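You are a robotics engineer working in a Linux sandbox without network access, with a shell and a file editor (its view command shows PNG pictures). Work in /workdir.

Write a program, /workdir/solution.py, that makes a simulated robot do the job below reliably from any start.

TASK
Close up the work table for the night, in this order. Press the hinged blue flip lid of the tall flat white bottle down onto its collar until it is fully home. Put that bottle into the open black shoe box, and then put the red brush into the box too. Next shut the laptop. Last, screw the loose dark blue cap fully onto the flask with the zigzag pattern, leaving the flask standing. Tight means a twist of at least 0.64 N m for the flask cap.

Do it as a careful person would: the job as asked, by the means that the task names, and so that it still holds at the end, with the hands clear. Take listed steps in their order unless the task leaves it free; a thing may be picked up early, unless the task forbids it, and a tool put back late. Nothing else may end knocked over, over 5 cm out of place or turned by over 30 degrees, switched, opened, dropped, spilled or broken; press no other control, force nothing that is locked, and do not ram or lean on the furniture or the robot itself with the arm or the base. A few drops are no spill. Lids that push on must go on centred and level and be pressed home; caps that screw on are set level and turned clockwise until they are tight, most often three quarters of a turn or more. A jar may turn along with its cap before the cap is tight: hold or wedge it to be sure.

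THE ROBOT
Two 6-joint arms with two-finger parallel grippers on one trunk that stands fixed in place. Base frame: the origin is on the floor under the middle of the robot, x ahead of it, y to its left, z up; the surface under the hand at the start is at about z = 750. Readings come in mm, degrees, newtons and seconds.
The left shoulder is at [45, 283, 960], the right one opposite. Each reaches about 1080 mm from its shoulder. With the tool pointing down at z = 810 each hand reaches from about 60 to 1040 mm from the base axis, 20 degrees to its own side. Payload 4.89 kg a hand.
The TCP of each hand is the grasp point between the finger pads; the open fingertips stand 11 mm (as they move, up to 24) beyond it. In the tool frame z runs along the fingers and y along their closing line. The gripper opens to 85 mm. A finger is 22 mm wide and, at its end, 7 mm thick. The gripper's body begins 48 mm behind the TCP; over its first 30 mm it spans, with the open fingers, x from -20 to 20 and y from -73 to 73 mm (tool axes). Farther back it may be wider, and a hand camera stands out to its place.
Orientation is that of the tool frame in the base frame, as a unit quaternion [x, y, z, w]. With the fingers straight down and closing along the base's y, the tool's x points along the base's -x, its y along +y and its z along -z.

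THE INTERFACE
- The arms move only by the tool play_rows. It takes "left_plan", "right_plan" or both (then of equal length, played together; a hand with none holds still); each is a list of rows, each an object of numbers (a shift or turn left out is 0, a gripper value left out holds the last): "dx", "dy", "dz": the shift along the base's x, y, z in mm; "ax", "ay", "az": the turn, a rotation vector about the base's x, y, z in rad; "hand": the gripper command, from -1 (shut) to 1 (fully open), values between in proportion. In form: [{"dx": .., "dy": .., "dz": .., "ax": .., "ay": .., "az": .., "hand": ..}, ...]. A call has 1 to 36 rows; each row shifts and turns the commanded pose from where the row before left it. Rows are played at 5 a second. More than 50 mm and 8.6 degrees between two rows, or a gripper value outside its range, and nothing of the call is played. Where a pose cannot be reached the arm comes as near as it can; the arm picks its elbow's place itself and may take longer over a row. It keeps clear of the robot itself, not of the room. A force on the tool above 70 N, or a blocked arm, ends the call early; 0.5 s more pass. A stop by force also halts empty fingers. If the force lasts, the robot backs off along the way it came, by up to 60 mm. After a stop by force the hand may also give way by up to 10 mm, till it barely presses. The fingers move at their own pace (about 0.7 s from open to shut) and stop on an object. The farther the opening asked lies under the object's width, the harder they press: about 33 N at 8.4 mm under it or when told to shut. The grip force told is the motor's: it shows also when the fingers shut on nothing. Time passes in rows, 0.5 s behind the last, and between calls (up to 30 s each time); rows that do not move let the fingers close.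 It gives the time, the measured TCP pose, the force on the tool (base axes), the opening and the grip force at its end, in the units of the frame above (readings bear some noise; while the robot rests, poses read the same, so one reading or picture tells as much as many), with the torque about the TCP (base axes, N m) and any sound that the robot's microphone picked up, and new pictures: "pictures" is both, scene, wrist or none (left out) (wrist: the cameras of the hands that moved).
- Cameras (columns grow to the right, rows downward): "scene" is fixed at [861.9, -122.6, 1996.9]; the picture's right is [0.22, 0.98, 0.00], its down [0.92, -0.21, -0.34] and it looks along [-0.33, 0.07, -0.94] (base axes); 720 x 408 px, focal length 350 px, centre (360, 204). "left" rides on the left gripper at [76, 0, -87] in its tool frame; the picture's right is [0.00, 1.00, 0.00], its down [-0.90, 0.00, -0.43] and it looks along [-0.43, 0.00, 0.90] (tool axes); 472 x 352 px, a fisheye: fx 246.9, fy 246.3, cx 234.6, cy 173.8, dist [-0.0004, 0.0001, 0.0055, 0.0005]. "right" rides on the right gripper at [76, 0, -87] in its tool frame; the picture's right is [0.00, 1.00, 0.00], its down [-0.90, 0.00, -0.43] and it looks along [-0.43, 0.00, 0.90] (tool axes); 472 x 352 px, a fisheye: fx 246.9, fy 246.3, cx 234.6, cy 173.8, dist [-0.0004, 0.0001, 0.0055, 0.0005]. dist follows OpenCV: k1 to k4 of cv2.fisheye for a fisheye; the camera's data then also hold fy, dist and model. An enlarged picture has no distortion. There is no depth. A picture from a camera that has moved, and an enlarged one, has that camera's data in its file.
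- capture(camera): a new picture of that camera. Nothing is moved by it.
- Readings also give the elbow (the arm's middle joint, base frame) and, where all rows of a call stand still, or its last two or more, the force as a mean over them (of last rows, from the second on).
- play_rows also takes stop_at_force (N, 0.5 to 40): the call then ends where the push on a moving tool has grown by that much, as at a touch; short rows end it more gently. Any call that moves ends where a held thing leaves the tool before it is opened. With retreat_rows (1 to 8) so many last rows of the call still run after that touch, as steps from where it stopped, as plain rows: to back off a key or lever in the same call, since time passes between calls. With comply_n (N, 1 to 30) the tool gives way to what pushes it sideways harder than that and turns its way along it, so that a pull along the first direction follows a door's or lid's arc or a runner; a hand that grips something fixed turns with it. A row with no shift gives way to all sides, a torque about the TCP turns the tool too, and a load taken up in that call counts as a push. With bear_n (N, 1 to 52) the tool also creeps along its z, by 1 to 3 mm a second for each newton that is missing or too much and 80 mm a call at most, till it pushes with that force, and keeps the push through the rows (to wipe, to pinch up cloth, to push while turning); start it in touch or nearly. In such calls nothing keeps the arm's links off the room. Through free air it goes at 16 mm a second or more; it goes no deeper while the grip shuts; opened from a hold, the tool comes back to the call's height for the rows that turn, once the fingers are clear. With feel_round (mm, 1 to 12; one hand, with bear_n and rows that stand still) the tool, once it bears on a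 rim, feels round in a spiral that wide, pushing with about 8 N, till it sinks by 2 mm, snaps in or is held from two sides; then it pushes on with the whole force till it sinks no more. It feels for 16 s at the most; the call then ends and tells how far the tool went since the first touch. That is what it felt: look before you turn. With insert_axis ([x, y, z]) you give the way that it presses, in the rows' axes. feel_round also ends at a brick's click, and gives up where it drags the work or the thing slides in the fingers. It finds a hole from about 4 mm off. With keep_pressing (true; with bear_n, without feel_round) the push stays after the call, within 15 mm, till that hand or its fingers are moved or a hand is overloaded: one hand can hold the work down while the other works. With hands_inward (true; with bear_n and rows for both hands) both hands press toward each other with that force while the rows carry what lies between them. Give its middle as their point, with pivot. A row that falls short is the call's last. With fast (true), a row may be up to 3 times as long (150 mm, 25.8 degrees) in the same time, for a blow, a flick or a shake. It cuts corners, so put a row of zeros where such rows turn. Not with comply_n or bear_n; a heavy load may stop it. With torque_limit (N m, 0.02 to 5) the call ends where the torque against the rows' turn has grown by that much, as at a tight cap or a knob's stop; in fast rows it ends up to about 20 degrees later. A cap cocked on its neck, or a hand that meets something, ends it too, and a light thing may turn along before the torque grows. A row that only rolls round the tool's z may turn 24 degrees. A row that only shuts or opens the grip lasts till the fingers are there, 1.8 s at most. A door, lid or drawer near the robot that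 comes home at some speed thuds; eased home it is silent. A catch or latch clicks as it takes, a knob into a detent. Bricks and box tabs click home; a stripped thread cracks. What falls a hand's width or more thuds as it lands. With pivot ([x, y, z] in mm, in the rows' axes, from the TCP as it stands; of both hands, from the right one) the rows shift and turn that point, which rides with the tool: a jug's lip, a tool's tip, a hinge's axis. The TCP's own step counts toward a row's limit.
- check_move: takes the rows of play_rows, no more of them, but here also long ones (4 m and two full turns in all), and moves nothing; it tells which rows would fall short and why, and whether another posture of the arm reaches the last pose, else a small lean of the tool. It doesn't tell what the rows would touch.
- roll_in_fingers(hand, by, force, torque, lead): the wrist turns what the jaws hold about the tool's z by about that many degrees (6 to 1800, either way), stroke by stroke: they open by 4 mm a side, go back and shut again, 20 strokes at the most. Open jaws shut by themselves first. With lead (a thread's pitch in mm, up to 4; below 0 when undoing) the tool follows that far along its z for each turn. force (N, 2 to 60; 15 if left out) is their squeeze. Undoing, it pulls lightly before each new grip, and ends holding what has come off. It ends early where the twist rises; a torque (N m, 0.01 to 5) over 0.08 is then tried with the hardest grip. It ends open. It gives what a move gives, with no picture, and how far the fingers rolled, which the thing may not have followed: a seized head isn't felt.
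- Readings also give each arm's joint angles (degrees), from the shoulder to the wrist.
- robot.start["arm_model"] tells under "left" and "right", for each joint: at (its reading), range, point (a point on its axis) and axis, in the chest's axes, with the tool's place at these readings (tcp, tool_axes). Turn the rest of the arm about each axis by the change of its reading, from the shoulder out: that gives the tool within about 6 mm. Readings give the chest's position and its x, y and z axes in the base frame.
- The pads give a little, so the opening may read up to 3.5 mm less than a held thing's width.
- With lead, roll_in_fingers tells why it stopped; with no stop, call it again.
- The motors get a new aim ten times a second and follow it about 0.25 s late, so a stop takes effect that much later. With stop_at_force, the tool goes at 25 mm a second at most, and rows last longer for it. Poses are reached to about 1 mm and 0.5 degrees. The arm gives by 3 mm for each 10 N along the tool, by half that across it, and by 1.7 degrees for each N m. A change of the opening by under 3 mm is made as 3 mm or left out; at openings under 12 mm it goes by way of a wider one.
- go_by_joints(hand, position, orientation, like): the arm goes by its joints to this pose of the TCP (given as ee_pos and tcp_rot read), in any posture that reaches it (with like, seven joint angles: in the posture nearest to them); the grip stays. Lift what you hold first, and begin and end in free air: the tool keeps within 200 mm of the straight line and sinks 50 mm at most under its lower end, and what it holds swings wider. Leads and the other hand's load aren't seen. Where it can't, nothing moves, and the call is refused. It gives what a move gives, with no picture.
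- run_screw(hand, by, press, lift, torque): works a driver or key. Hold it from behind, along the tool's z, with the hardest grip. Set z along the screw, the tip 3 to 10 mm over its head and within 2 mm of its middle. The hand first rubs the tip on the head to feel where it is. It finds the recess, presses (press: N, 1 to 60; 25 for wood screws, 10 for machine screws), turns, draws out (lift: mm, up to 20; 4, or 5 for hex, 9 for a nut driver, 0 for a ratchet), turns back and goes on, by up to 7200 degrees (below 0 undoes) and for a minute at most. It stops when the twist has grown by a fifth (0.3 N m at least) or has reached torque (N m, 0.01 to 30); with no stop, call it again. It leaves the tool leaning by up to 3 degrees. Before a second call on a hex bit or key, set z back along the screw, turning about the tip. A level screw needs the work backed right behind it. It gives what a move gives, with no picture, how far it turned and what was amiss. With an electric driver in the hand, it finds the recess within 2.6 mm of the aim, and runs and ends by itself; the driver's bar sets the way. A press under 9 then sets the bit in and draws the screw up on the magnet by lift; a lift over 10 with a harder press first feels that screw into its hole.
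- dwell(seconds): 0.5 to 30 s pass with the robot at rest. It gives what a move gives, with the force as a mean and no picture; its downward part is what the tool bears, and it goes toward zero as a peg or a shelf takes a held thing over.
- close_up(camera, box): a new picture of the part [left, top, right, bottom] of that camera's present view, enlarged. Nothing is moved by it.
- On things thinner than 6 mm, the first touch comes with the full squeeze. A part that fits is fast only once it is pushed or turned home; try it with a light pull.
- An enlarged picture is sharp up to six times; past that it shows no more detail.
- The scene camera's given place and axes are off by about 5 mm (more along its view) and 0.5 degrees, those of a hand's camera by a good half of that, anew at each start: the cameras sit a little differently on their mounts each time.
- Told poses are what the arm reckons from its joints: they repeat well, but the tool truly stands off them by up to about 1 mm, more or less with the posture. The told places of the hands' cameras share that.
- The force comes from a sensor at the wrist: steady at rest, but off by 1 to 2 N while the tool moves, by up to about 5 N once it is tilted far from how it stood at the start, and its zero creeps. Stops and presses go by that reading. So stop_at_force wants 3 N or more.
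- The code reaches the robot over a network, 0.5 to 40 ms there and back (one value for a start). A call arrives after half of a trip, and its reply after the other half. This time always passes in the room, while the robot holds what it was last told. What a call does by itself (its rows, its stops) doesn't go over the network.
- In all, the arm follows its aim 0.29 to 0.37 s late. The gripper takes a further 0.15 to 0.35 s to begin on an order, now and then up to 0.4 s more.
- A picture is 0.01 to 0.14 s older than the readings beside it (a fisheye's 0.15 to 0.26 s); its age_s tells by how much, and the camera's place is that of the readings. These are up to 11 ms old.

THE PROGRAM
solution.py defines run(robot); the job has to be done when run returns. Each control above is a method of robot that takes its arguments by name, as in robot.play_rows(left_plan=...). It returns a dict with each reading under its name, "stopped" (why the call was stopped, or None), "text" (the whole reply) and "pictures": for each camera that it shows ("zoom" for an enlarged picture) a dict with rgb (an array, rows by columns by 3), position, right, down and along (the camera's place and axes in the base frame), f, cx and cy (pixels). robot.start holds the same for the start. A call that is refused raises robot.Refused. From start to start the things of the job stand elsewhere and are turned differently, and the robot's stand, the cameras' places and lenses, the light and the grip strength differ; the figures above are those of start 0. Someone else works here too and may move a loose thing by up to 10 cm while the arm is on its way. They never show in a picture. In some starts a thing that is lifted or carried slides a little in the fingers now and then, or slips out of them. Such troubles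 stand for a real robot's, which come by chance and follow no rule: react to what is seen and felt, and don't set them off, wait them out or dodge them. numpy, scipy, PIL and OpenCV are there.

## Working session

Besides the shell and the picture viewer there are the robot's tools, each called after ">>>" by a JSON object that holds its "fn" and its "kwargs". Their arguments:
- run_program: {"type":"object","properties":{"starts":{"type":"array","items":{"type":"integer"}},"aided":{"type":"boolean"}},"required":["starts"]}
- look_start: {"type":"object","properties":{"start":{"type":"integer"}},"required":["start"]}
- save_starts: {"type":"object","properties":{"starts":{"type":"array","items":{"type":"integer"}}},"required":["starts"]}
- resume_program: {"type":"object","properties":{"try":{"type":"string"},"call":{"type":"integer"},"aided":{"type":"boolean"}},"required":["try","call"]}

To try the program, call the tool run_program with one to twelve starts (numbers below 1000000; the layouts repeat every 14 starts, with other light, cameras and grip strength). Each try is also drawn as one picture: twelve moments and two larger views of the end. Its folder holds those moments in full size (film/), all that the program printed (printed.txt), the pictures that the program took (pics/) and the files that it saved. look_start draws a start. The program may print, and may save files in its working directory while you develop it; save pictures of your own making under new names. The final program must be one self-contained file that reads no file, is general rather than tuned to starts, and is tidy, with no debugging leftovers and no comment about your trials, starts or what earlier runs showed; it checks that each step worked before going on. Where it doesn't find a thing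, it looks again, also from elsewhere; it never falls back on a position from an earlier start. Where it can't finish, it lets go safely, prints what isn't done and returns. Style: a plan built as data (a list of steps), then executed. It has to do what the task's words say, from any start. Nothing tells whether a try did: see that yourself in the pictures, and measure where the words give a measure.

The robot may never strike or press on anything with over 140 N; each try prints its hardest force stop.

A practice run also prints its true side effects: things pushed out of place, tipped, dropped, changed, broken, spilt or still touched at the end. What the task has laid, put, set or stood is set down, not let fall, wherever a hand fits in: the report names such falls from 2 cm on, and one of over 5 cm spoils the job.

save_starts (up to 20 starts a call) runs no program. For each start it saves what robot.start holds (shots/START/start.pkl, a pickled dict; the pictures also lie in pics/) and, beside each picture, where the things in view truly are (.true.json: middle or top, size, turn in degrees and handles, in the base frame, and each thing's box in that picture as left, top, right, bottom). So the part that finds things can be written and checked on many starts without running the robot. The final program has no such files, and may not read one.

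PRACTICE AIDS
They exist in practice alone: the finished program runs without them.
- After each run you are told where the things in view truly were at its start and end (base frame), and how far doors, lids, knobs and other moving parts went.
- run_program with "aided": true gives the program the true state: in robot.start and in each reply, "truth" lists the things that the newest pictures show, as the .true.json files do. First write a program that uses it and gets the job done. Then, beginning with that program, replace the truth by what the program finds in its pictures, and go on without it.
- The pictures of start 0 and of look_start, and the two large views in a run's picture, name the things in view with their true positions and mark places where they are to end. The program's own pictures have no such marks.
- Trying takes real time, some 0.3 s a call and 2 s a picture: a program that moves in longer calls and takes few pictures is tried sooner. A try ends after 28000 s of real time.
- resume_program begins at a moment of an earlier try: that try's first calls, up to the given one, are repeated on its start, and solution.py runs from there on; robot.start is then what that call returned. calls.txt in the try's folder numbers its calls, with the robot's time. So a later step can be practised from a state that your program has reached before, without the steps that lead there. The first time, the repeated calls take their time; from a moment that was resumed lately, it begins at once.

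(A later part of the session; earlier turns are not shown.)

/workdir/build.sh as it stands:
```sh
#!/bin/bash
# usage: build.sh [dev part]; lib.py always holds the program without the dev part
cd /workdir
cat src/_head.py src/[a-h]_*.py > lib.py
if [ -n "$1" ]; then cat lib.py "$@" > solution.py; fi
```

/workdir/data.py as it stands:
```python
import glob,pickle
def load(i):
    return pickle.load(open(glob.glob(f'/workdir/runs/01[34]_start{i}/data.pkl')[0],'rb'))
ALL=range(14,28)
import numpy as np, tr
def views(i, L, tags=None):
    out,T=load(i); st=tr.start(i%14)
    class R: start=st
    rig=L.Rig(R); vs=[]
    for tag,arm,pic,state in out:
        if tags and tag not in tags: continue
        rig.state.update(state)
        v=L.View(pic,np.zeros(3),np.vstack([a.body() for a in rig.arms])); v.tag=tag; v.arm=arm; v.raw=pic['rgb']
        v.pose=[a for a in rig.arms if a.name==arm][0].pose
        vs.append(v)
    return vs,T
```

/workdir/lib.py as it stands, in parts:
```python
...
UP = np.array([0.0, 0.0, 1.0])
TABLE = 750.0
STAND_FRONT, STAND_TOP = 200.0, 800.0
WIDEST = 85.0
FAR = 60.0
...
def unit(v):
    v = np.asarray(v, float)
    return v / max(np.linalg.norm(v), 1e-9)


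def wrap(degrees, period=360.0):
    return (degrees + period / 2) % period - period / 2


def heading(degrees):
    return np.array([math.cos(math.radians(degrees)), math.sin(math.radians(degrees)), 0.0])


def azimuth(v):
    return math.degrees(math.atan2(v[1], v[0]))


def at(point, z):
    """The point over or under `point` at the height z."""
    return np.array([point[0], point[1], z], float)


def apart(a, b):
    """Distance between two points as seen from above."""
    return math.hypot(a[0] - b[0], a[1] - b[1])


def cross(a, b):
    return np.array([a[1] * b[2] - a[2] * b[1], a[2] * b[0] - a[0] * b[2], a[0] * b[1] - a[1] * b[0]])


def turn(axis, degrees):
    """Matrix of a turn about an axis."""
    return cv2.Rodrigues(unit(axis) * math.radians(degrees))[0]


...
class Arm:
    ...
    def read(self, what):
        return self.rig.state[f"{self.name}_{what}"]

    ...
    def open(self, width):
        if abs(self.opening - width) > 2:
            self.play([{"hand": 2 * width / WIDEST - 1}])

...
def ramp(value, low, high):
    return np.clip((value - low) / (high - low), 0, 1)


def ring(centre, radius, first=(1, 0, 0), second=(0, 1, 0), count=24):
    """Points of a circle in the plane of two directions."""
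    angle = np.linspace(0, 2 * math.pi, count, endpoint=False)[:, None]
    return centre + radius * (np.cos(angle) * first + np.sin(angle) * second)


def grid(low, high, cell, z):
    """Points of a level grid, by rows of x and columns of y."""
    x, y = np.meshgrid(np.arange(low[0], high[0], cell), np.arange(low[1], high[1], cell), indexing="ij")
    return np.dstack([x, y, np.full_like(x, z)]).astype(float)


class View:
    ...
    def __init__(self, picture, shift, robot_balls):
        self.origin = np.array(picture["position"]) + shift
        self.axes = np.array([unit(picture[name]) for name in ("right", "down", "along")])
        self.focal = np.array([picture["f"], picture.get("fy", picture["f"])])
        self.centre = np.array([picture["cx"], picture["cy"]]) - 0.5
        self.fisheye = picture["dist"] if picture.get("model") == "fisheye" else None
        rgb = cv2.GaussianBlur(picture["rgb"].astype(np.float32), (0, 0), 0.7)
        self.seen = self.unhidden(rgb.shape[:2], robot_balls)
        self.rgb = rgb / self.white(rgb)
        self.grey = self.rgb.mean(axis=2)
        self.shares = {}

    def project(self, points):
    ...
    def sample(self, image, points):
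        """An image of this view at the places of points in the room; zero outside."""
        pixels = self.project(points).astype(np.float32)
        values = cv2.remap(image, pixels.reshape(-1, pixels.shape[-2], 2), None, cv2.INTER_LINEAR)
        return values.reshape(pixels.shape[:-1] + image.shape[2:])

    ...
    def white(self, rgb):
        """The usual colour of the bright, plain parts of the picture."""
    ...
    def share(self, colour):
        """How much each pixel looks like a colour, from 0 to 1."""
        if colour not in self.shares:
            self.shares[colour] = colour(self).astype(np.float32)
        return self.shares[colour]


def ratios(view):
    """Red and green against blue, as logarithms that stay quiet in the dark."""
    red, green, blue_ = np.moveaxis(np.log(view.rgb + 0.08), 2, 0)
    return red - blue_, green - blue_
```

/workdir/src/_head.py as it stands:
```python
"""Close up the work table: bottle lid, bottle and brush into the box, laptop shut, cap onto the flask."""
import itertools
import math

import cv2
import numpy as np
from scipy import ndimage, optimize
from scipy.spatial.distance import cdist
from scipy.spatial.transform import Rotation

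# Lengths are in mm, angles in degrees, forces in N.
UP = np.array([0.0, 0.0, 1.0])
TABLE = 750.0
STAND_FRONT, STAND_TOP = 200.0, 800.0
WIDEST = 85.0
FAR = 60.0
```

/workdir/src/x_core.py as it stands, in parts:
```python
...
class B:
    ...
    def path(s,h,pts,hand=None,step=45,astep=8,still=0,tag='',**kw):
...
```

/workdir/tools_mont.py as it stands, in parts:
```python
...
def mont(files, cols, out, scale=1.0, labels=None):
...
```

View /workdir/tmp/m.png

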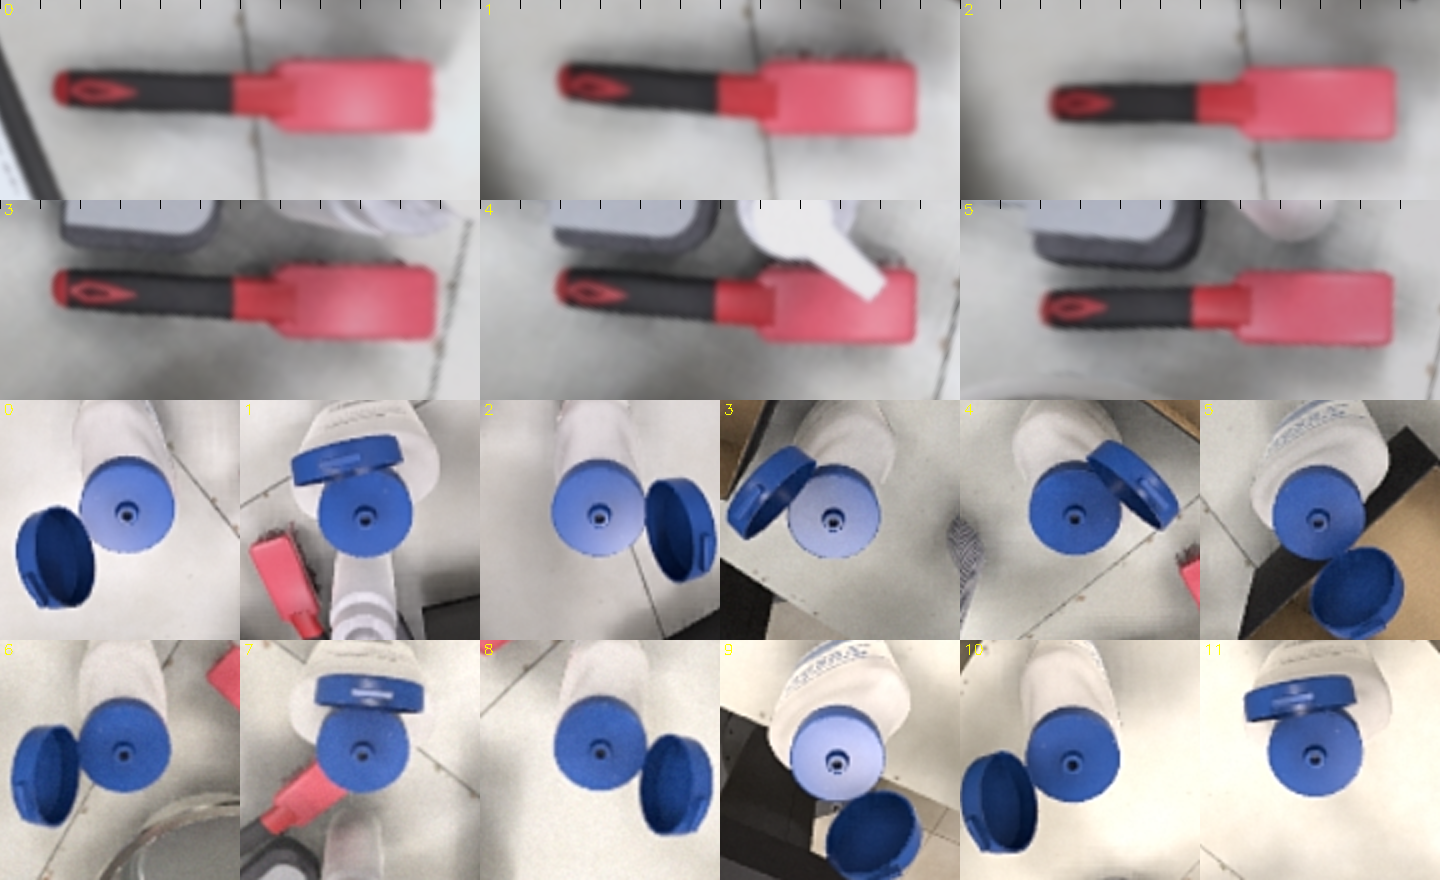

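```bash
cd /workdir; python3 - <<'EOF'
s=open('src/c_view.py').read()
s=s[:s.index('def ratios(view)')]
s+='''def blue(view):
    r, g, b = np.moveaxis(view.rgb, 2, 0)
    return np.maximum(ramp(b - r, 0.13, 0.27), ramp((b - r) / (b + 0.1), 0.3, 0.5)) * ramp(g - r, -0.01, 0.03)


def navy(view):
    r, g, b = np.moveaxis(view.rgb, 2, 0)
    return ramp((b - np.maximum(r, g)) / (b + 0.1), 0.07, 0.15) * ramp(np.abs(g - r), 0.09, 0.05) * ramp(view.grey, 0.85, 0.65)


def red(view):
    r, g, b = np.moveaxis(view.rgb, 2, 0)
    return ramp((r - g) / (r + 0.1), 0.15, 0.35) * ramp(g - b, 0.06, 0.02)


def brown(view):
    r, g, b = np.moveaxis(view.rgb, 2, 0)
    return ramp((r - b) / (r + 0.08), 0.14, 0.24) * ramp((g - b) / (g + 0.08), 0.06, 0.12)


def dark(view):
    return ramp(view.grey, 0.62, 0.38) * ramp(np.ptp(view.rgb, axis=2), 0.14, 0.08)


def black(view):
    return ramp(view.grey, 0.42, 0.2) * ramp(np.ptp(view.rgb, axis=2), 0.12, 0.06)


class Window:
    """The part of a view round a point, straightened, for comparing with a model's outline."""

    def __init__(self, view, centre, radius, size=180):
        self.view, self.size = view, size
        along = unit(centre - view.origin)
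        right = unit(cross(view.axes[1], along))
        self.axes = np.array([right, cross(along, right), along])
        self.scale = np.linalg.norm(centre - view.origin) * (size - 1) / (2 * radius)
        span = np.linspace(-radius, radius, size)
        self.points = centre + span[None, :, None] * self.axes[0] + span[:, None, None] * self.axes[1]
        self.seen = view.sample(view.seen, self.points)
        self.votes = {}

    def match(self, pieces):
        """Votes for convex pieces (points, colour), later ones in front; also their visible and whole areas."""
        labels = np.zeros((self.size, self.size), np.uint8)
        colours = list(dict.fromkeys(colour for _, colour in pieces))
        for points, colour in pieces:
            local = (points - self.view.origin) @ self.axes.T
            pixels = local[:, :2] / np.maximum(local[:, 2:], 10) * self.scale + (self.size - 1) / 2
            cv2.fillConvexPoly(labels, cv2.convexHull((16 * pixels).round().astype(np.int32)), colours.index(colour) + 1, 8, 4)
        total = np.zeros(3)
        for label, colour in enumerate(colours, 1):
            if colour is not None:
                if colour not in self.votes:
                    vote = self.view.sample(2 * self.view.share(colour) - 1, self.points) * self.seen
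                    self.votes[colour] = cv2.merge([vote, self.seen, np.ones_like(vote)])
                mask = cv2.compare(labels, label, cv2.CMP_EQ)
                total += np.array(cv2.mean(self.votes[colour], mask)[:3]) * cv2.countNonZero(mask)
        return total


def climb(score, start, steps):
    """Parameters near `start` with the highest score."""
    best = np.array(start, float)
    for scale in (1.0, 0.4):
        simplex = np.vstack([np.zeros(len(steps)), np.eye(len(steps)) * scale]) - scale / 3
        found = optimize.minimize(lambda u, origin=best: -score(origin + u * steps), simplex[0], method="Nelder-Mead",
                                  options={"initial_simplex": simplex, "xatol": 0.03, "fatol": math.inf, "maxfev": 160})
        best = best + found.x * steps
    return best
'''
open('src/c_view.py','w').write(s)
EOF
cat > src/d_things.py <<'EOF'


# --------------------------------------------------------------------------- the things of the job

def block(origin, axes, *spans):
    """Corners of a block that spans (from, to) along each of three directions."""
    return origin + np.array(list(itertools.product(*spans)), float) @ np.array(axes)


def row_of_posts(start, end, radius):
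    """Posts from one top point to another."""
    count = int(apart(start, end) / radius) + 2
    return np.column_stack([np.linspace(start, end, count), np.full(count, radius)])


class Thing:
    """A thing with a model; `place` holds x, y and whatever else the model needs."""

    name, colour, level, patch, extent, steps = "", None, TABLE, (0, 0), 0, ()
    round_patch = False
    enough = 0.5

    def __init__(self):
        self.place = None

    @property
    def position(self):
        return at(self.place, self.level)

    def guesses(self, x, y, yaw):
        """Places to start a fit from, given where the coloured patch lies."""
        return [(x, y)]

    def pieces(self, place, eye):
        """The coloured convex pieces that show the thing from a viewpoint."""
        raise NotImplementedError

    def middle(self, place):
        return at(place, self.level)

    def template(self, yaw, cell):
        """Weights that favour the colour inside the patch and not round it."""
        length, width = self.patch
        rim = 0.15 * width + 8
        reach = math.ceil((math.hypot(length, width) / 2 + rim) / cell)
        offsets = grid((-reach, -reach), (reach + 1, reach + 1), 1, 0) * cell
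        along, across = np.abs(offsets @ heading(yaw)), np.abs(offsets @ heading(yaw + 90))
        beyond = np.hypot(along, across) - length / 2 if self.round_patch else np.maximum(along - length / 2, across - width / 2)
        inside, outside = beyond < -1, (beyond > 3) & (beyond < rim)
        return (inside / inside.sum() - 0.8 * outside / outside.sum()).astype(np.float32)

    def spots(self, views, low, high, count=3):
        """The likeliest (x, y, yaw) of the coloured patch, from all views laid over each other at its height."""
        cell = min(8.0, self.patch[1] / 10)
        margin = self.patch[0]
        points = grid(np.subtract(low, margin), np.add(high, margin), cell, self.level)
        total, weight = np.zeros(points.shape[:2], np.float32), np.full(points.shape[:2], 0.05, np.float32)
        for view in views:
            rays = view.origin - points
            trust = view.sample(view.seen, points) * (np.maximum(rays[..., 2], 0) / np.linalg.norm(rays, axis=2)) ** 4
            total += trust * view.sample(view.share(type(self).colour), points)
            weight += trust
        yaws = [0] if self.round_patch else range(0, 180, 6)
        scores = np.array([cv2.filter2D(total / weight, -1, self.template(yaw, cell)) for yaw in yaws])
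        best = np.where(((points[..., :2] >= low) & (points[..., :2] <= high)).all(axis=2), scores.max(axis=0), 0)
        found = []
        while len(found) < count and best.max() > 0.25:
            index = np.unravel_index(best.argmax(), best.shape)
            found.append((*points[index][:2], yaws[scores[(slice(None), *index)].argmax()]))
            best[np.linalg.norm(points - points[index], axis=2) < self.patch[1]] = 0
        return found

    def fit(self, views, guesses):
        """The best place near some guesses, with how well it matches (up to 1); None if no view shows it."""
        middle = np.mean([self.middle(guess) for guess in guesses], axis=0)
        facing = [view for view in views if view.sample(view.seen, middle[None])[0] > 0.5]
        facing.sort(key=lambda view: apart(view.origin, middle) + 0.3 * view.origin[2])
        windows = [Window(view, middle, self.extent) for view in facing[:4]]
        if not windows:
            return None, 0.0

        def match(place):
            return sum(window.match(self.pieces(place, window.view.origin)) for window in windows)

        starts = sorted(guesses, key=lambda guess: -match(guess)[0])[:2]
        place = max((climb(lambda p: match(p)[0], start, self.steps) for start in starts), key=lambda p: match(p)[0])
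        votes, visible, whole = match(place)
        return place, votes / max(visible, 0.6 * whole, 1)

    def find(self, views, near=None, reach=170.0):
        """Update the place from the views, anywhere on the table or only near a point; True if it was seen."""
        low, high = WORK_AREA if near is None else (near[:2] - reach, near[:2] + reach)
        fits = [self.fit(views, self.guesses(*spot)) for spot in self.spots(views, low, high)]
        place, self.quality = max(fits, key=lambda fit: fit[1], default=(None, 0.0))
        if self.quality >= self.enough:
            self.place = place
        return self.quality >= self.enough


class Bottle(Thing):
    """Place: x, y, the direction in which the lid shuts, the lid's angle."""

    name, colour, level, patch, round_patch, extent, steps = "bottle", blue, TABLE + 205, (40, 40), True, 65, (4, 4, 15, 20)

    def guesses(self, x, y, yaw):
        return [(x, y, facing, lid) for facing in range(0, 360, 20) for lid in (110, 50)] + [(x, y, 0, 0)]

    def on_lid(self, place, angle, out, above):
        """A point of the lid at an angle: `out` from the hinge along it and `above` its inner face."""
        forward, lifted = heading(place[2]), turn(heading(place[2] - 90), angle)
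        return at(place, self.level + 2) - 19.6 * forward + lifted @ (out * forward + above * UP)

    def pieces(self, place, eye):
        collar = np.vstack([ring(at(place, z), 19.6) for z in (self.level - 17, self.level)])
        angle = max(place[3], 0)
        along = unit(self.on_lid(place, angle, 1, 0) - self.on_lid(place, angle, 0, 0))
        lid = np.vstack([ring(self.on_lid(place, angle, 19.6, above), 19.6, along, heading(place[2] + 90)) for above in (-1.5, 8)])
        return [(collar, blue), (lid, blue)]


class Box(Thing):
    """Place: x, y, the direction of its length."""

    name, colour, level, patch, extent, steps = "box", brown, TABLE + 116, (305, 185), 230, (6, 6, 3)
    enough = 0.45

    def guesses(self, x, y, yaw):
        return [(x, y, yaw)]

    def pieces(self, place, eye):
        axes = heading(place[2]), heading(place[2] + 90), UP
        return [(block(at(place, self.level), axes, (-152, 152), (-92, 92), (0,)), brown)]


class Brush(Thing):
    """Place: x and y of the middle of its length, the direction of its head."""

    name, colour, level, patch, extent, steps = "brush", red, TABLE + 38, (80, 36), 120, (4, 4, 4)

    def guesses(self, x, y, yaw):
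        return [(*(np.array([x, y, 0]) - 54 * heading(way))[:2], way) for way in (yaw, yaw + 180)]

    def pieces(self, place, eye):
        origin, axes = at(place, TABLE), (heading(place[2]), heading(place[2] + 90), UP)
        handle = np.vstack([block(origin, axes, (-4,), (-9, 9), (22, 32)), block(origin, axes, (-55,), (-8, 8), (10, 20))])
        return [(handle, dark), (block(origin, axes, (-3, 22), (-10, 10), (26, 34)), red),
                (block(origin, axes, (20, 95), (-17.5, 17.5), (27, 37)), red)]


class Laptop(Thing):
    """Place: x and y of the middle of its hinge, the direction in which the lid shuts, the lid's angle."""

    name, colour, level, patch, extent, steps = "laptop", dark, TABLE + 16, (312, 217), 300, (8, 8, 3, 8)

    def guesses(self, x, y, yaw):
        return [(*(np.array([x, y, 0]) - back * heading(way))[:2], way, lid)
                for way in (yaw - 90, yaw + 90) for back in (108, 70, 30) for lid in (110, 80, 40, 0)]

    def middle(self, place):
        return at(place, self.level + 40) + 60 * heading(place[2])

    def lid_axes(self, place, angle):
        """Directions along the lid, along the hinge and out of the lid's back."""
        lifted = turn(heading(place[2] - 90), angle)
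        return lifted @ heading(place[2]), heading(place[2] + 90), lifted @ UP

    def pieces(self, place, eye):
        hinge, lid = at(place, self.level), self.lid_axes(place, max(place[3], 0))
        back_shows = (eye - hinge) @ lid[2] > 0
        return [(block(hinge, self.lid_axes(place, 0), (-3, 214), (-155, 155), (-12, -2)), dark),
                (block(hinge, lid, (0, 215), (-155, 155), (0, 4)), dark if back_shows else None)]


class Flask(Thing):
    """Place: x, y."""

    name, colour, level, patch, round_patch, extent, steps = "flask", black, TABLE + 200, (58, 58), True, 55, (4, 4)

    def pieces(self, place, eye):
        return [(ring(at(place, self.level), 28.5), black)]


class Cap(Thing):
    """Place: x, y."""

    name, colour, level, patch, round_patch, extent, steps = "cap", navy, TABLE + 23, (66, 66), True, 60, (4, 4)

    def pieces(self, place, eye):
        return [(np.vstack([ring(at(place, z), 32.5) for z in (TABLE + 1, self.level - 1)]), navy)]
EOF
sed -i 's/^WIDEST = 85.0/WORK_AREA = (230.0, -680.0), (1000.0, 600.0)\nWIDEST = 85.0/' src/_head.py
./build.sh
cat >> data.py <<'EOF'
def truths(T,L):
    P=lambda n:np.array(T[n]['centre'],float)
    lid=T['laptop lid']; f=np.cross([0,0,1],lid['axis']); 
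    return dict(bottle=[*P('cream cleaner')[:2],T['cream cleaner']['yaw']-90,110], box=[*P('shoe box')[:2],T['shoe box']['yaw']],
      brush=[*P('red sole brush')[:2],T['red sole brush']['yaw']+90], laptop=[*lid['pivot'][:2],L.azimuth(f),111],
      flask=P('zigzag-patterned flask')[:2],cap=P('flask cap')[:2])
EOF
cat > tmp/t12.py <<'EOF'
import sys,time; sys.path.insert(0,'/workdir')
from data import *
import lib as L, cv2
np.set_printoptions(precision=1,suppress=True,linewidth=200)
names=sys.argv[1].split(','); tags=sys.argv[2].split(',')
for i in ALL:
    vs,T=views(i,L,tags); tt=truths(T,L); line=f'{i} '
    for K in (L.Bottle,L.Box,L.Brush,L.Laptop,L.Flask,L.Cap):
        th=K()
        if th.name not in names: continue
        t=time.time(); ok=th.find(vs, None if 'survey' in tags else np.array(tt[th.name][:2])+20)
        if ok:
            e=th.place-tt[th.name]
            if len(e)>2: e[2]=L.wrap(e[2],180 if th.name=='box' else 360)
            line+=f'| {th.name} {e} q{th.quality:.2f} {time.time()-t:.1f}s '
        else: line+=f'| {th.name} NONE q{th.quality:.2f}'
    print(line,flush=True)
EOF
python3 tmp/t12.py bottle,box,brush,laptop,flask,cap start,survey
```

```text
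14 | bottle [-3.2 -2.4 -1.9  1.5] q0.75 0.5s | box [-4.1  0.3 -0.5] q0.99 0.2s | brush [-1.  -1.8  1.4] q0.90 0.9s | laptop [ 198.5  -66.9  179.8 -106.9] q0.86 0.7s | flask [-139.9 -129.1] q0.99 0.3s | cap [-0.6 -2.8] q0.75 0.1s 
15 | bottle [ 0.8 -0.8 -3.3  1.5] q0.72 0.6s | box [0.3 1.3 0.2] q0.99 0.2s | brush [ 2.3 -2.1  0.6] q0.90 1.1s | laptop [-4.5 -5.1 -0.3 -0.3] q0.84 0.8s | flask [ -86.2 -440. ] q0.99 0.4s | cap [-0.5 -0.2] q0.69 0.1s 
16 | bottle [-0.7  2.5  0.3 -2.9] q0.76 0.8s | box [-0.5 -2.5 -0.2] q0.99 0.2s | brush [ 1.5 -0.6  1.6] q0.84 1.0s | laptop [-5.5 -7.4 -0.  -0.2] q0.82 0.8s | flask [ -45.  -363.8] q0.97 0.3s | cap [-1.8  3.1] q0.72 0.1s 
17 | bottle [-0.8 -2.6 -2.1 -1.6] q0.76 0.5s | box [ 2.3  0.5 -0.5] q0.98 0.2s | brush [ 2.4 -1.5  1.5] q0.84 1.0s | laptop [-2.4 -5.2  0.2  0. ] q0.88 0.8s | flask [-0.5 -1.9] q0.84 0.4s | cap [-1.2 -2.4] q0.78 0.1s 
18 | bottle [ 2.   3.   1.4 -8.3] q0.56 0.6s | box [ 2.8 -2.5 -0.1] q0.90 0.2s | brush [3.9 3.9 4.4] q0.79 1.0s | laptop [-2.1 -9.  -0.1  0.1] q0.88 0.7s | flask [ -77.2 -474.4] q1.00 0.3s | cap [-3.7  2.4] q0.75 0.1s 
19 | bottle [ 1.4 -3.5 -2.1 -0.5] q0.74 0.5s | box [-1.6 -3.7  0.5] q0.98 0.2s | brush [ 3.4 -2.4  2. ] q0.85 1.0s | laptop [-5.3 -8.5 -0.2 -1.2] q0.85 0.7s | flask [  -5.7 -379.1] q0.94 0.4s | cap [ 1.9 -0.5] q0.82 0.1s 
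20 | bottle [ 2.1 -2.2 -4.  -0.8] q0.69 0.8s | box [ 3.7  0.6 -0.7] q0.99 0.3s | brush [ 3.5 -2.1  0.4] q0.75 1.0s | laptop [ 204.3  -66.3  179.3 -107. ] q0.81 0.8s | flask [ -34.1 -516.9] q0.94 0.4s | cap [-0.8 -1.9] q0.81 0.1s 
21 | bottle [ 1.8  0.6 -0.2  0.9] q0.74 0.6s | box [ 2.5 -0.4 -0.4] q0.99 0.3s | brush [ 4.4 -0.1  1.2] q0.86 1.1s | laptop [-1.3 -4.6 -0.1  0.1] q0.84 0.8s | flask [-104.  -502.4] q0.99 0.3s | cap [ 0.2 -1.5] q0.79 0.1s 
22 | bottle [ 0.2 -0.4 -1.5  0.6] q0.64 0.6s | box [ 0.4 -0.9  0.2] q0.98 0.2s | brush [ 1.5 -0.7  1.3] q0.89 0.9s | laptop [-4.  -5.6 -0.3  0.3] q0.82 0.8s | flask [-1.1 -0.7] q0.93 0.3s | cap [-0.4 -0.4] q0.75 0.1s 
23 | bottle [-1.8 -1.5  3.3  1.3] q0.64 0.6s | box [-2.2  2.   0.3] q0.99 0.2s | brush [-0.4  1.6  1.9] q0.79 1.0s | laptop [-8.  -1.3 -0.2 -0.7] q0.83 0.7s | flask [-113.2 -468.7] q1.00 0.3s | cap [-3.  -4.1] q0.76 0.1s 
24 | bottle [ 4.1  0.  -1.3 -2.7] q0.58 0.8s | box [-4.   3.7 -0.1] q0.99 0.3s | brush [2.7 0.7 1.1] q0.79 1.0s | laptop [-9.2 -0.1 -0.8 -0.6] q0.83 0.8s | flask [-1.   0.9] q0.75 0.4s | cap [3.9 0.9] q0.71 0.1s 
25 | bottle [-0.8  2.   5.2 -6.9] q0.58 0.6s | box [-2.3 -1.7  0.6] q0.97 0.2s | brush [-0.2 -0.1  0.6] q0.90 1.0s | laptop [-7.7 -5.5 -0.1  0.2] q0.82 0.9s | flask [-3.3 -1.4] q0.93 0.3s | cap [-3.   0.3] q0.76 0.1s 
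26 | bottle [ 1.5 -6.5 -5.  -3.9] q0.67 0.5s | box [ 2.4 -4.   0.1] q0.99 0.2s | brush [ 1.  -1.9  1. ] q0.77 1.1s | laptop [-2.4 -8.2 -0.7 -0.7] q0.83 0.8s | flask [-4.6  2. ] q0.99 0.4s | cap [-5.6  1.4] q0.79 0.1s 
27 | bottle [-4.7  1.9 -0.2 -0.1] q0.71 0.5s | box [-4.9  2.3  0.2] q0.99 0.2s | brush [-2.8  2.3  0.8] q0.90 1.0s | laptop [-10.7  -2.3   0.   -0.1] q0.85 0.8s | flask [-114.6 -444.6] q0.99 0.4s | cap [-4.1  3. ] q0.72 0.1s 
```

```bash
cd /workdir; python3 - <<'EOF'
s=open('src/c_view.py').read()
s=s.replace('''class Window:''','''def pale(view):
    return ramp(view.grey, 0.3, 0.55) * ramp(np.ptp(view.rgb, axis=2) / (view.grey + 0.1), 0.35, 0.2)


class Window:''')
s=s.replace('''        """Votes for convex pieces (points, colour), later ones in front; also their visible and whole areas."""
        labels = np.zeros((self.size, self.size), np.uint8)
        colours = list(dict.fromkeys(colour for _, colour in pieces))
''','''        """Per colour of some convex pieces (points, colour; later ones in front): votes, visible and whole area."""
        labels = np.zeros((self.size, self.size), np.uint8)
''').replace("def match(self, pieces):","def match(self, pieces, colours):")
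s=s.replace('''        total = np.zeros(3)
        for label, colour in enumerate(colours, 1):
            if colour is not None:
                if colour not in self.votes:
                    vote = self.view.sample(2 * self.view.share(colour) - 1, self.points) * self.seen
                    self.votes[colour] = cv2.merge([vote, self.seen, np.ones_like(vote)])
                mask = cv2.compare(labels, label, cv2.CMP_EQ)
                total += np.array(cv2.mean(self.votes[colour], mask)[:3]) * cv2.countNonZero(mask)
        return total
''','''        totals = []
        for label, colour in enumerate(colours, 1):
            if colour not in self.votes:
                vote = self.view.sample(2 * self.view.share(colour) - 1, self.points) * self.seen
                self.votes[colour] = cv2.merge([vote, self.seen, np.ones_like(vote)])
            mask = cv2.compare(labels, label, cv2.CMP_EQ)
            totals.append(np.array(cv2.mean(self.votes[colour], mask)[:3]) * cv2.countNonZero(mask))
        return np.array(totals)
''')
open('src/c_view.py','w').write(s)
s=open('src/d_things.py').read()
s=s.replace('''    name, colour, level, patch, extent, steps = "", None, TABLE, (0, 0), 0, ()
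    round_patch = False
    enough = 0.5
''','''    name = ""
    colours = {}  # the model's colours with their weights; it is spotted by a level patch of the first
    level, patch, round_patch = TABLE, (0, 0), False
    extent, steps = 0, ()  # radius of the model, and first steps of a fit
    enough = 0.4
''')
s=s.replace("view.share(type(self).colour)","view.share(next(iter(self.colours)))")
s=s.replace('''        def match(place):
            return sum(window.match(self.pieces(place, window.view.origin)) for window in windows)

        starts = sorted(guesses, key=lambda guess: -match(guess)[0])[:2]
        place = max((climb(lambda p: match(p)[0], start, self.steps) for start in starts), key=lambda p: match(p)[0])
        votes, visible, whole = match(place)
        return place, votes / max(visible, 0.6 * whole, 1)
''','''        def match(place):
            return sum(window.match(self.pieces(place, window.view.origin), list(self.colours)) for window in windows)

        def score(place):
            return match(place)[:, 0] @ list(self.colours.values())

        starts = sorted(guesses, key=score)[-2:]
        place = max((climb(score, start, self.steps) for start in starts), key=score)
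        return place, min(votes / max(visible, 0.6 * whole) for votes, visible, whole in match(place) if whole)
''')
s=s.replace('''    name, colour, level, patch, round_patch, extent, steps = "bottle", blue, TABLE + 205, (40, 40), True, 65, (4, 4, 15, 20)
''','''    name, colours = "bottle", {blue: 1}
    level, patch, round_patch = TABLE + 205, (40, 40), True
    extent, steps = 65, (4, 4, 15, 20)
''')
s=s.replace('''    name, colour, level, patch, extent, steps = "box", brown, TABLE + 116, (305, 185), 230, (6, 6, 3)
    enough = 0.45
''','''    name, colours = "box", {brown: 1}
    level, patch = TABLE + 116, (305, 185)
    extent, steps = 230, (6, 6, 3)
''')
s=s.replace('''    name, colour, level, patch, extent, steps = "brush", red, TABLE + 38, (80, 36), 120, (4, 4, 4)
''','''    name, colours = "brush", {red: 1, dark: 0.7}
    level, patch = TABLE + 38, (80, 36)
    extent, steps = 120, (4, 4, 4)
''')
s=s.replace('''    name, colour, level, patch, extent, steps = "laptop", dark, TABLE + 16, (312, 217), 300, (8, 8, 3, 8)
''','''    name, colours = "laptop", {dark: 1, pale: 0.3}
    level, patch = TABLE + 16, (312, 217)
    extent, steps = 300, (8, 8, 3, 8)
''')
s=s.replace('''        back_shows = (eye - hinge) @ lid[2] > 0
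        return [(block(hinge, self.lid_axes(place, 0), (-3, 214), (-155, 155), (-12, -2)), dark),
                (block(hinge, lid, (0, 215), (-155, 155), (0, 4)), dark if back_shows else None)]
''','''        screen = [(block(hinge, lid, (25, 205), (-147, 147), (0,)), pale)] if (eye - hinge) @ lid[2] < -40 else []
        return [(block(hinge, self.lid_axes(place, 0), (-6, 211), (-155, 155), (-12, -2)), dark),
                (block(hinge, lid, (0, 215), (-155, 155), (0, 4)), dark)] + screen
''')
s=s.replace('''    name, colour, level, patch, round_patch, extent, steps = "flask", black, TABLE + 200, (58, 58), True, 55, (4, 4)

    def pieces(self, place, eye):
        return [(ring(at(place, self.level), 28.5), black)]
''','''    name, colours = "flask", {black: 1, pale: 0.2}
    level, patch, round_patch = TABLE + 200, (58, 58), True
    extent, steps = 90, (4, 4)
    enough = 0.3

    def pieces(self, place, eye):
        body = np.vstack([ring(at(place, z), 35) for z in (self.level - 90, self.level - 15)])
        return [(body, pale), (ring(at(place, self.level), 28.5), black)]
''')
s=s.replace('''    name, colour, level, patch, round_patch, extent, steps = "cap", navy, TABLE + 23, (66, 66), True, 60, (4, 4)
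''','''    name, colours = "cap", {navy: 1}
    level, patch, round_patch = TABLE + 23, (66, 66), True
    extent, steps = 60, (4, 4)
''')
s=s.replace("facing[:4]","facing[:6]")
open('src/d_things.py','w').write(s)
EOF
./build.sh; python3 tmp/t12.py laptop,flask start,survey; python3 tmp/t12.py bottle bottle > tmp/a; python3 tmp/t12.py brush brush >tmp/b; python3 tmp/t12.py cap cap > tmp/c;  python3 tmp/t12.py flask flask > tmp/d; paste tmp/a tmp/b tmp/c tmp/d
```

```text
14 | laptop [-5.9 -9.6  0.1  0.7] q0.85 1.9s | flask [-1.5 -1.3] q0.82 0.4s 
15 | laptop [-1.1 -9.4 -0.1  1.1] q0.78 1.9s | flask [-1.  -1.6] q0.82 0.5s 
16 | laptop [-1.2 -9.   0.4  1.4] q0.79 1.8s | flask [-1.6  1.4] q0.66 0.4s 
17 | laptop [-0.  -9.   0.2  0.9] q0.82 1.8s | flask [ 0.6 -1.4] q0.47 0.5s 
18 | laptop [  3.4 -11.   -0.    1.8] q0.82 1.5s | flask [-0.2  2.3] q0.76 0.4s 
19 | laptop [ -0.  -10.7   0.6   1.6] q0.79 1.8s | flask [ 2.6 -2.6] q0.63 0.5s 
20 | laptop [  1.7 -10.4  -0.4   1.5] q0.80 2.0s | flask [ 1.5 -0.6] q0.64 0.5s 
21 | laptop [ 2.2 -7.1 -0.3  0.9] q0.75 2.0s | flask [0.9 0.6] q0.81 0.5s 
22 | laptop [-2.  -9.3 -0.2  0.7] q0.80 2.0s | flask [-1.  -0.1] q0.70 0.5s 
23 | laptop [-4.5 -6.2  0.1  1.1] q0.79 1.6s | flask [-2.2 -2.8] q0.77 0.6s 
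24 | laptop [-4.1 -5.1 -0.   1.1] q0.67 2.0s | flask [ 0.1 -0.7] q0.69 0.5s 
25 | laptop [-3.1 -7.4  0.5  0.8] q0.75 1.7s | flask [-3.2 -1.2] q0.77 0.4s 
26 | laptop [ -2.2 -10.7   0.    0.5] q0.78 1.7s | flask [-3.8  0.7] q0.72 0.5s 
27 | laptop [-7.5 -5.6  0.3  0.4] q0.82 1.8s | flask [-3.9  2.2] q0.73 0.5s 
14 | bottle [-0.9 -1.  -0.7  3.6] q0.89 0.5s 	14 | brush [-0.2 -1.4  0.9] q0.90 0.7s 	14 | cap [-3.  -1.7] q0.82 0.0s 	14 | flask [ 68.7 -98.1] q0.60 0.2s 
15 | bottle [ 1.1  0.  -0.7  0.7] q0.90 0.4s 	15 | brush [ 2.9 -0.5  0.4] q0.91 0.7s 	15 | cap [0.6 0.3] q0.69 0.0s 	15 | flask [ -76.1 -157.9] q0.81 0.1s 
16 | bottle [-1.   0.1  0.7  1.8] q0.66 0.5s 	16 | brush [ 0.4 -0.5  1.1] q0.88 0.7s 	16 | cap [-3.  -0.2] q0.73 0.0s 	16 | flask [  75.  -117.2] q0.87 0.1s 
17 | bottle [-0.1 -1.1 -1.9  6. ] q0.53 0.5s 	17 | brush [0.3 0.2 0.6] q0.82 0.7s 	17 | cap [ 0.3 -1.4] q0.71 0.0s 	17 | flask [ -36.3 -151.8] q0.61 0.1s 
18 | bottle [-0.2  0.7 -2.3 -4.3] q0.76 0.5s 	18 | brush [ 2.  -0.1  1. ] q0.75 0.7s 	18 | cap [0.1 0.5] q0.85 0.0s 	18 | flask [0.2 0.8] q0.63 0.2s 
19 | bottle [-0.8 -1.7 -0.1 -0.4] q0.88 0.4s 	19 | brush [ 0.3 -1.7  1.2] q0.89 0.7s 	19 | cap [0.1 0. ] q0.78 0.0s 	19 | flask [ 0.4 -0.3] q0.69 0.1s 
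20 | bottle [-0.6 -0.8 -1.1  0.7] q0.89 0.5s 	20 | brush [ 0.8 -1.2  0.4] q0.87 0.7s 	20 | cap [-0.2 -1.1] q0.84 0.0s 	20 | flask [ 42.4 180.3] q0.83 0.2s 
21 | bottle [-0.  -0.9 -0.9 -4.1] q0.85 0.5s 	21 | brush [ 2.2 -0.4  0.6] q0.83 0.7s 	21 | cap [ 0.7 -0.2] q0.82 0.0s 	21 | flask [ 0.3 -0.3] q0.72 0.2s 
22 | bottle [ 0.  -0.   0.9 -0.6] q0.84 0.5s 	22 | brush [1.  0.3 1.2] q0.87 0.7s 	22 | cap [ 0.8 -0. ] q0.77 0.0s 	22 | flask [ -53.  -160.5] q0.77 0.2s 
23 | bottle [0.4 1.1 0.8 4.3] q0.85 0.4s 	23 | brush [1.2 1.6 0.9] q0.89 0.7s 	23 | cap [-0.  -2.3] q0.74 0.0s 	23 | flask [ 0.6 -0.9] q0.62 0.2s 
24 | bottle [ 0.3  0.2 -2.  -4.9] q0.70 0.4s 	24 | brush [-0.3  1.3  0.9] q0.86 0.8s 	24 | cap [1.2 0.8] q0.61 0.0s 	24 | flask [0.  0.2] q0.72 0.1s 
25 | bottle [-0.8  0.7 -2.5  2.3] q0.75 0.5s 	25 | brush [-0.1  0.5  0.4] q0.81 0.8s 	25 | cap NONE q0.00	25 | flask [-139.7   89.1] q0.81 0.1s 
26 | bottle [-1.1 -4.2 -5.9 -6.2] q0.79 0.4s 	26 | brush [ 0.6 -1.9  0.9] q0.78 0.7s 	26 | cap [-0.2  0.1] q0.81 0.0s 	26 | flask [-145.4  -52.7] q0.77 0.2s 
27 | bottle [-2.1 -0.9 -0.8  6.8] q0.78 0.5s 	27 | brush [-0.5  1.1  0.3] q0.81 0.8s 	27 | cap [-0.8  1.2] q0.78 0.0s 	27 | flask [ -75.4 -165. ] q0.79 0.2s 
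```

```bash
cd /workdir; python3 - <<'EOF'
s=open('src/d_things.py').read()
s=s.replace('''"""The likeliest (x, y, yaw) of the coloured patch''','''"""The likeliest (score, x, y, yaw) of the coloured patch''')
s=s.replace("found.append((*points[index][:2], yaws","found.append((best.max(), *points[index][:2], yaws")
s=s.replace('''        fits = [self.fit(views, self.guesses(*spot)) for spot in self.spots(views, low, high)]
        place, self.quality = max(fits, key=lambda fit: fit[1], default=(None, 0.0))
''','''        fits = [(score, *self.fit(views, self.guesses(*spot))) for score, *spot in self.spots(views, low, high)]
        _, place, self.quality = max(fits, key=lambda fit: fit[0] * fit[2], default=(0, None, 0.0))
''')
s=s.replace("(-6, 211), (-155, 155), (-12, -2)","(-4, 213), (-155, 155), (-12, -2)")
open('src/d_things.py','w').write(s)
EOF
./build.sh; python3 tmp/t12.py flask flask | tr '\n' ' '
cat > tmp/t13.py <<'EOF'
import sys,time; sys.path.insert(0,'/workdir')
from data import *; from tools_mont import mont
import lib as L, cv2
def bare(view):
    smooth=cv2.GaussianBlur(view.rgb,(0,0),0.9)
    g=np.log(smooth.mean(2)+0.1)
    gx=cv2.Sobel(g,cv2.CV_32F,1,0)/8; gy=cv2.Sobel(g,cv2.CV_32F,0,1)/8
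    edge=np.hypot(gx,gy)
    s2=cv2.GaussianBlur(view.rgb,(0,0),1.5)
    tint=np.ptp(s2,axis=2)/(s2.mean(2)+0.1)
    plain=(edge<0.018)&(tint<0.055)&(view.grey>0.55)
    plain=cv2.morphologyEx(plain.astype(np.uint8),cv2.MORPH_OPEN,cv2.getStructuringElement(cv2.MORPH_ELLIPSE,(13,13)))
    return plain*view.seen
if __name__=='__main__':
    ims=[]
    for i,ks in ((18,(4,10,11,15)),(26,(4,10,15,16)),(23,(4,11,15,16))):
        vs,T=views(i,L,('start','survey','brush'))
        for k in ks:
            v=vs[k]; im=np.clip(v.rgb*190,0,255).astype(np.uint8)[...,::-1].copy(); b=bare(v)>0; im[b,0]=im[b,0]//2; im[b,2]=im[b,2]//2; ims.append(im)
    mont(ims,4,'tmp/m.png',0.8)
EOF
python3 tmp/t13.py
```

```text
14 | flask [-0.1 -0.7] q0.54 0.2s  15 | flask [0.4 0.1] q0.60 0.1s  16 | flask [ -69.6 -149.9] q0.82 0.1s  17 | flask [71.9 44.5] q0.58 0.1s  18 | flask [0.2 0.8] q0.63 0.2s  19 | flask [ 0.4 -0.3] q0.69 0.1s  20 | flask [ 42.4 180.3] q0.83 0.1s  21 | flask [ 0.3 -0.3] q0.72 0.2s  22 | flask [1.  0.5] q0.45 0.2s  23 | flask [ 0.6 -0.9] q0.62 0.2s  24 | flask [0.  0.2] q0.72 0.1s  25 | flask [-139.7   89.1] q0.81 0.1s  26 | flask [-1.6 -4.1] q0.47 0.2s  27 | flask [ -75.4 -165. ] q0.79 0.2s  
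```

View /workdir/tmp/m.png

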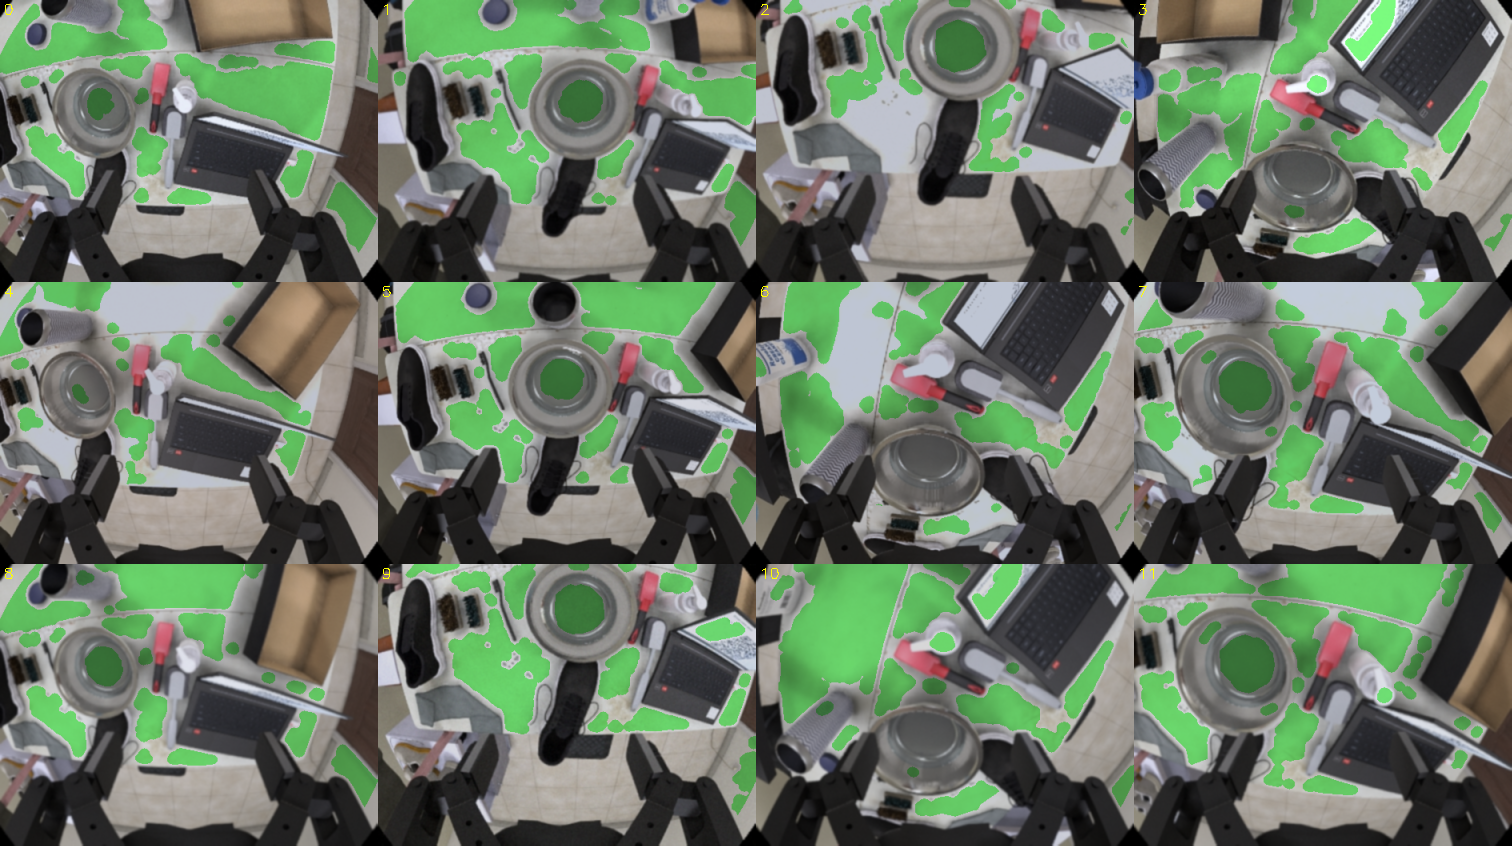

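```bash
cd /workdir; python3 - <<'EOF'
s=open('src/c_view.py').read()
s=s.replace('''        self.rgb = rgb / self.white(rgb)
        self.grey = self.rgb.mean(axis=2)
''','''        self.rgb = rgb / self.white(rgb)
        self.grey = self.rgb.mean(axis=2)
        self.rgb += ramp(rgb.min(axis=2), 205, 235)[..., None] * (rgb.max(axis=2) > 248)[..., None] * (self.grey[..., None] - self.rgb)
''')
open('src/c_view.py','w').write(s)
EOF
./build.sh
cat > tmp/t13.py <<'EOF'
import sys,time; sys.path.insert(0,'/workdir')
from data import *; from tools_mont import mont
import lib as L, cv2
from scipy import ndimage
def bare(view):
    g=np.log(view.grey+0.1)
    detail=np.abs(cv2.GaussianBlur(g,(0,0),1.0)-cv2.GaussianBlur(g,(0,0),2.5))
    s2=cv2.GaussianBlur(view.rgb,(0,0),1.5)
    tint=np.ptp(s2,axis=2)/(s2.mean(2)+0.1)
    plain=(detail<0.016)&(tint<0.07)&(view.grey>0.5)&(view.seen>0)
    plain=cv2.morphologyEx(plain.astype(np.uint8),cv2.MORPH_OPEN,cv2.getStructuringElement(cv2.MORPH_ELLIPSE,(11,11)))
    n,lab,st,_=cv2.connectedComponentsWithStats(plain)
    plain=((st[:,4]>500)[lab]&(plain>0)).astype(np.uint8)
    return cv2.dilate(plain,cv2.getStructuringElement(cv2.MORPH_ELLIPSE,(5,5)))
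def hull(vs):
    H=None
    for z in np.arange(765,1011,15):
        p=L.grid(*L.WORK_AREA,10,z)
        free=sum(v.sample(v.share(bare),p) for v in vs)
        if H is None: H=np.full(free.shape,750.)
        H[(free<1.5)&(H>=z-46)]=z
    return H
if __name__=='__main__':
    ims=[]
    for i,ks in ((18,(4,10,11,15)),(26,(4,10,15,16)),(23,(4,11,15,16))):
        vs,T=views(i,L,('start','survey','brush'))
        for k in ks:
            v=vs[k]; im=np.clip(v.rgb*190,0,255).astype(np.uint8)[...,::-1].copy(); b=bare(v)>0; im[b,0]=im[b,0]//2; im[b,2]=im[b,2]//2; ims.append(im)
    mont(ims,4,'tmp/m.png',0.8)
    ims=[]
    for i in ALL[:12]:
        vs,T=views(i,L,('start','survey','brush')); t=time.time()
        H=hull(vs); print(time.time()-t)
        im=cv2.applyColorMap(np.clip(H-750,0,255).astype(np.uint8),cv2.COLORMAP_JET)
        im=cv2.resize(im,None,fx=4,fy=4,interpolation=cv2.INTER_NEAREST)
        for n,r in (('pump collar',25),('red sole brush',5),('cream cleaner',30),('zigzag-patterned flask',37)):
            c=T[n]['centre']; cv2.circle(im,(int((c[1]+680+5)*.4),int((c[0]-230+5)*.4)),int(r*.4),(255,255,255))
        ims.append(im)
    mont(ims,3,'tmp/m2.png',0.97,list(ALL))
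EOF
python3 tmp/t13.py | tail -1
```

```text
0.49419188499450684
```

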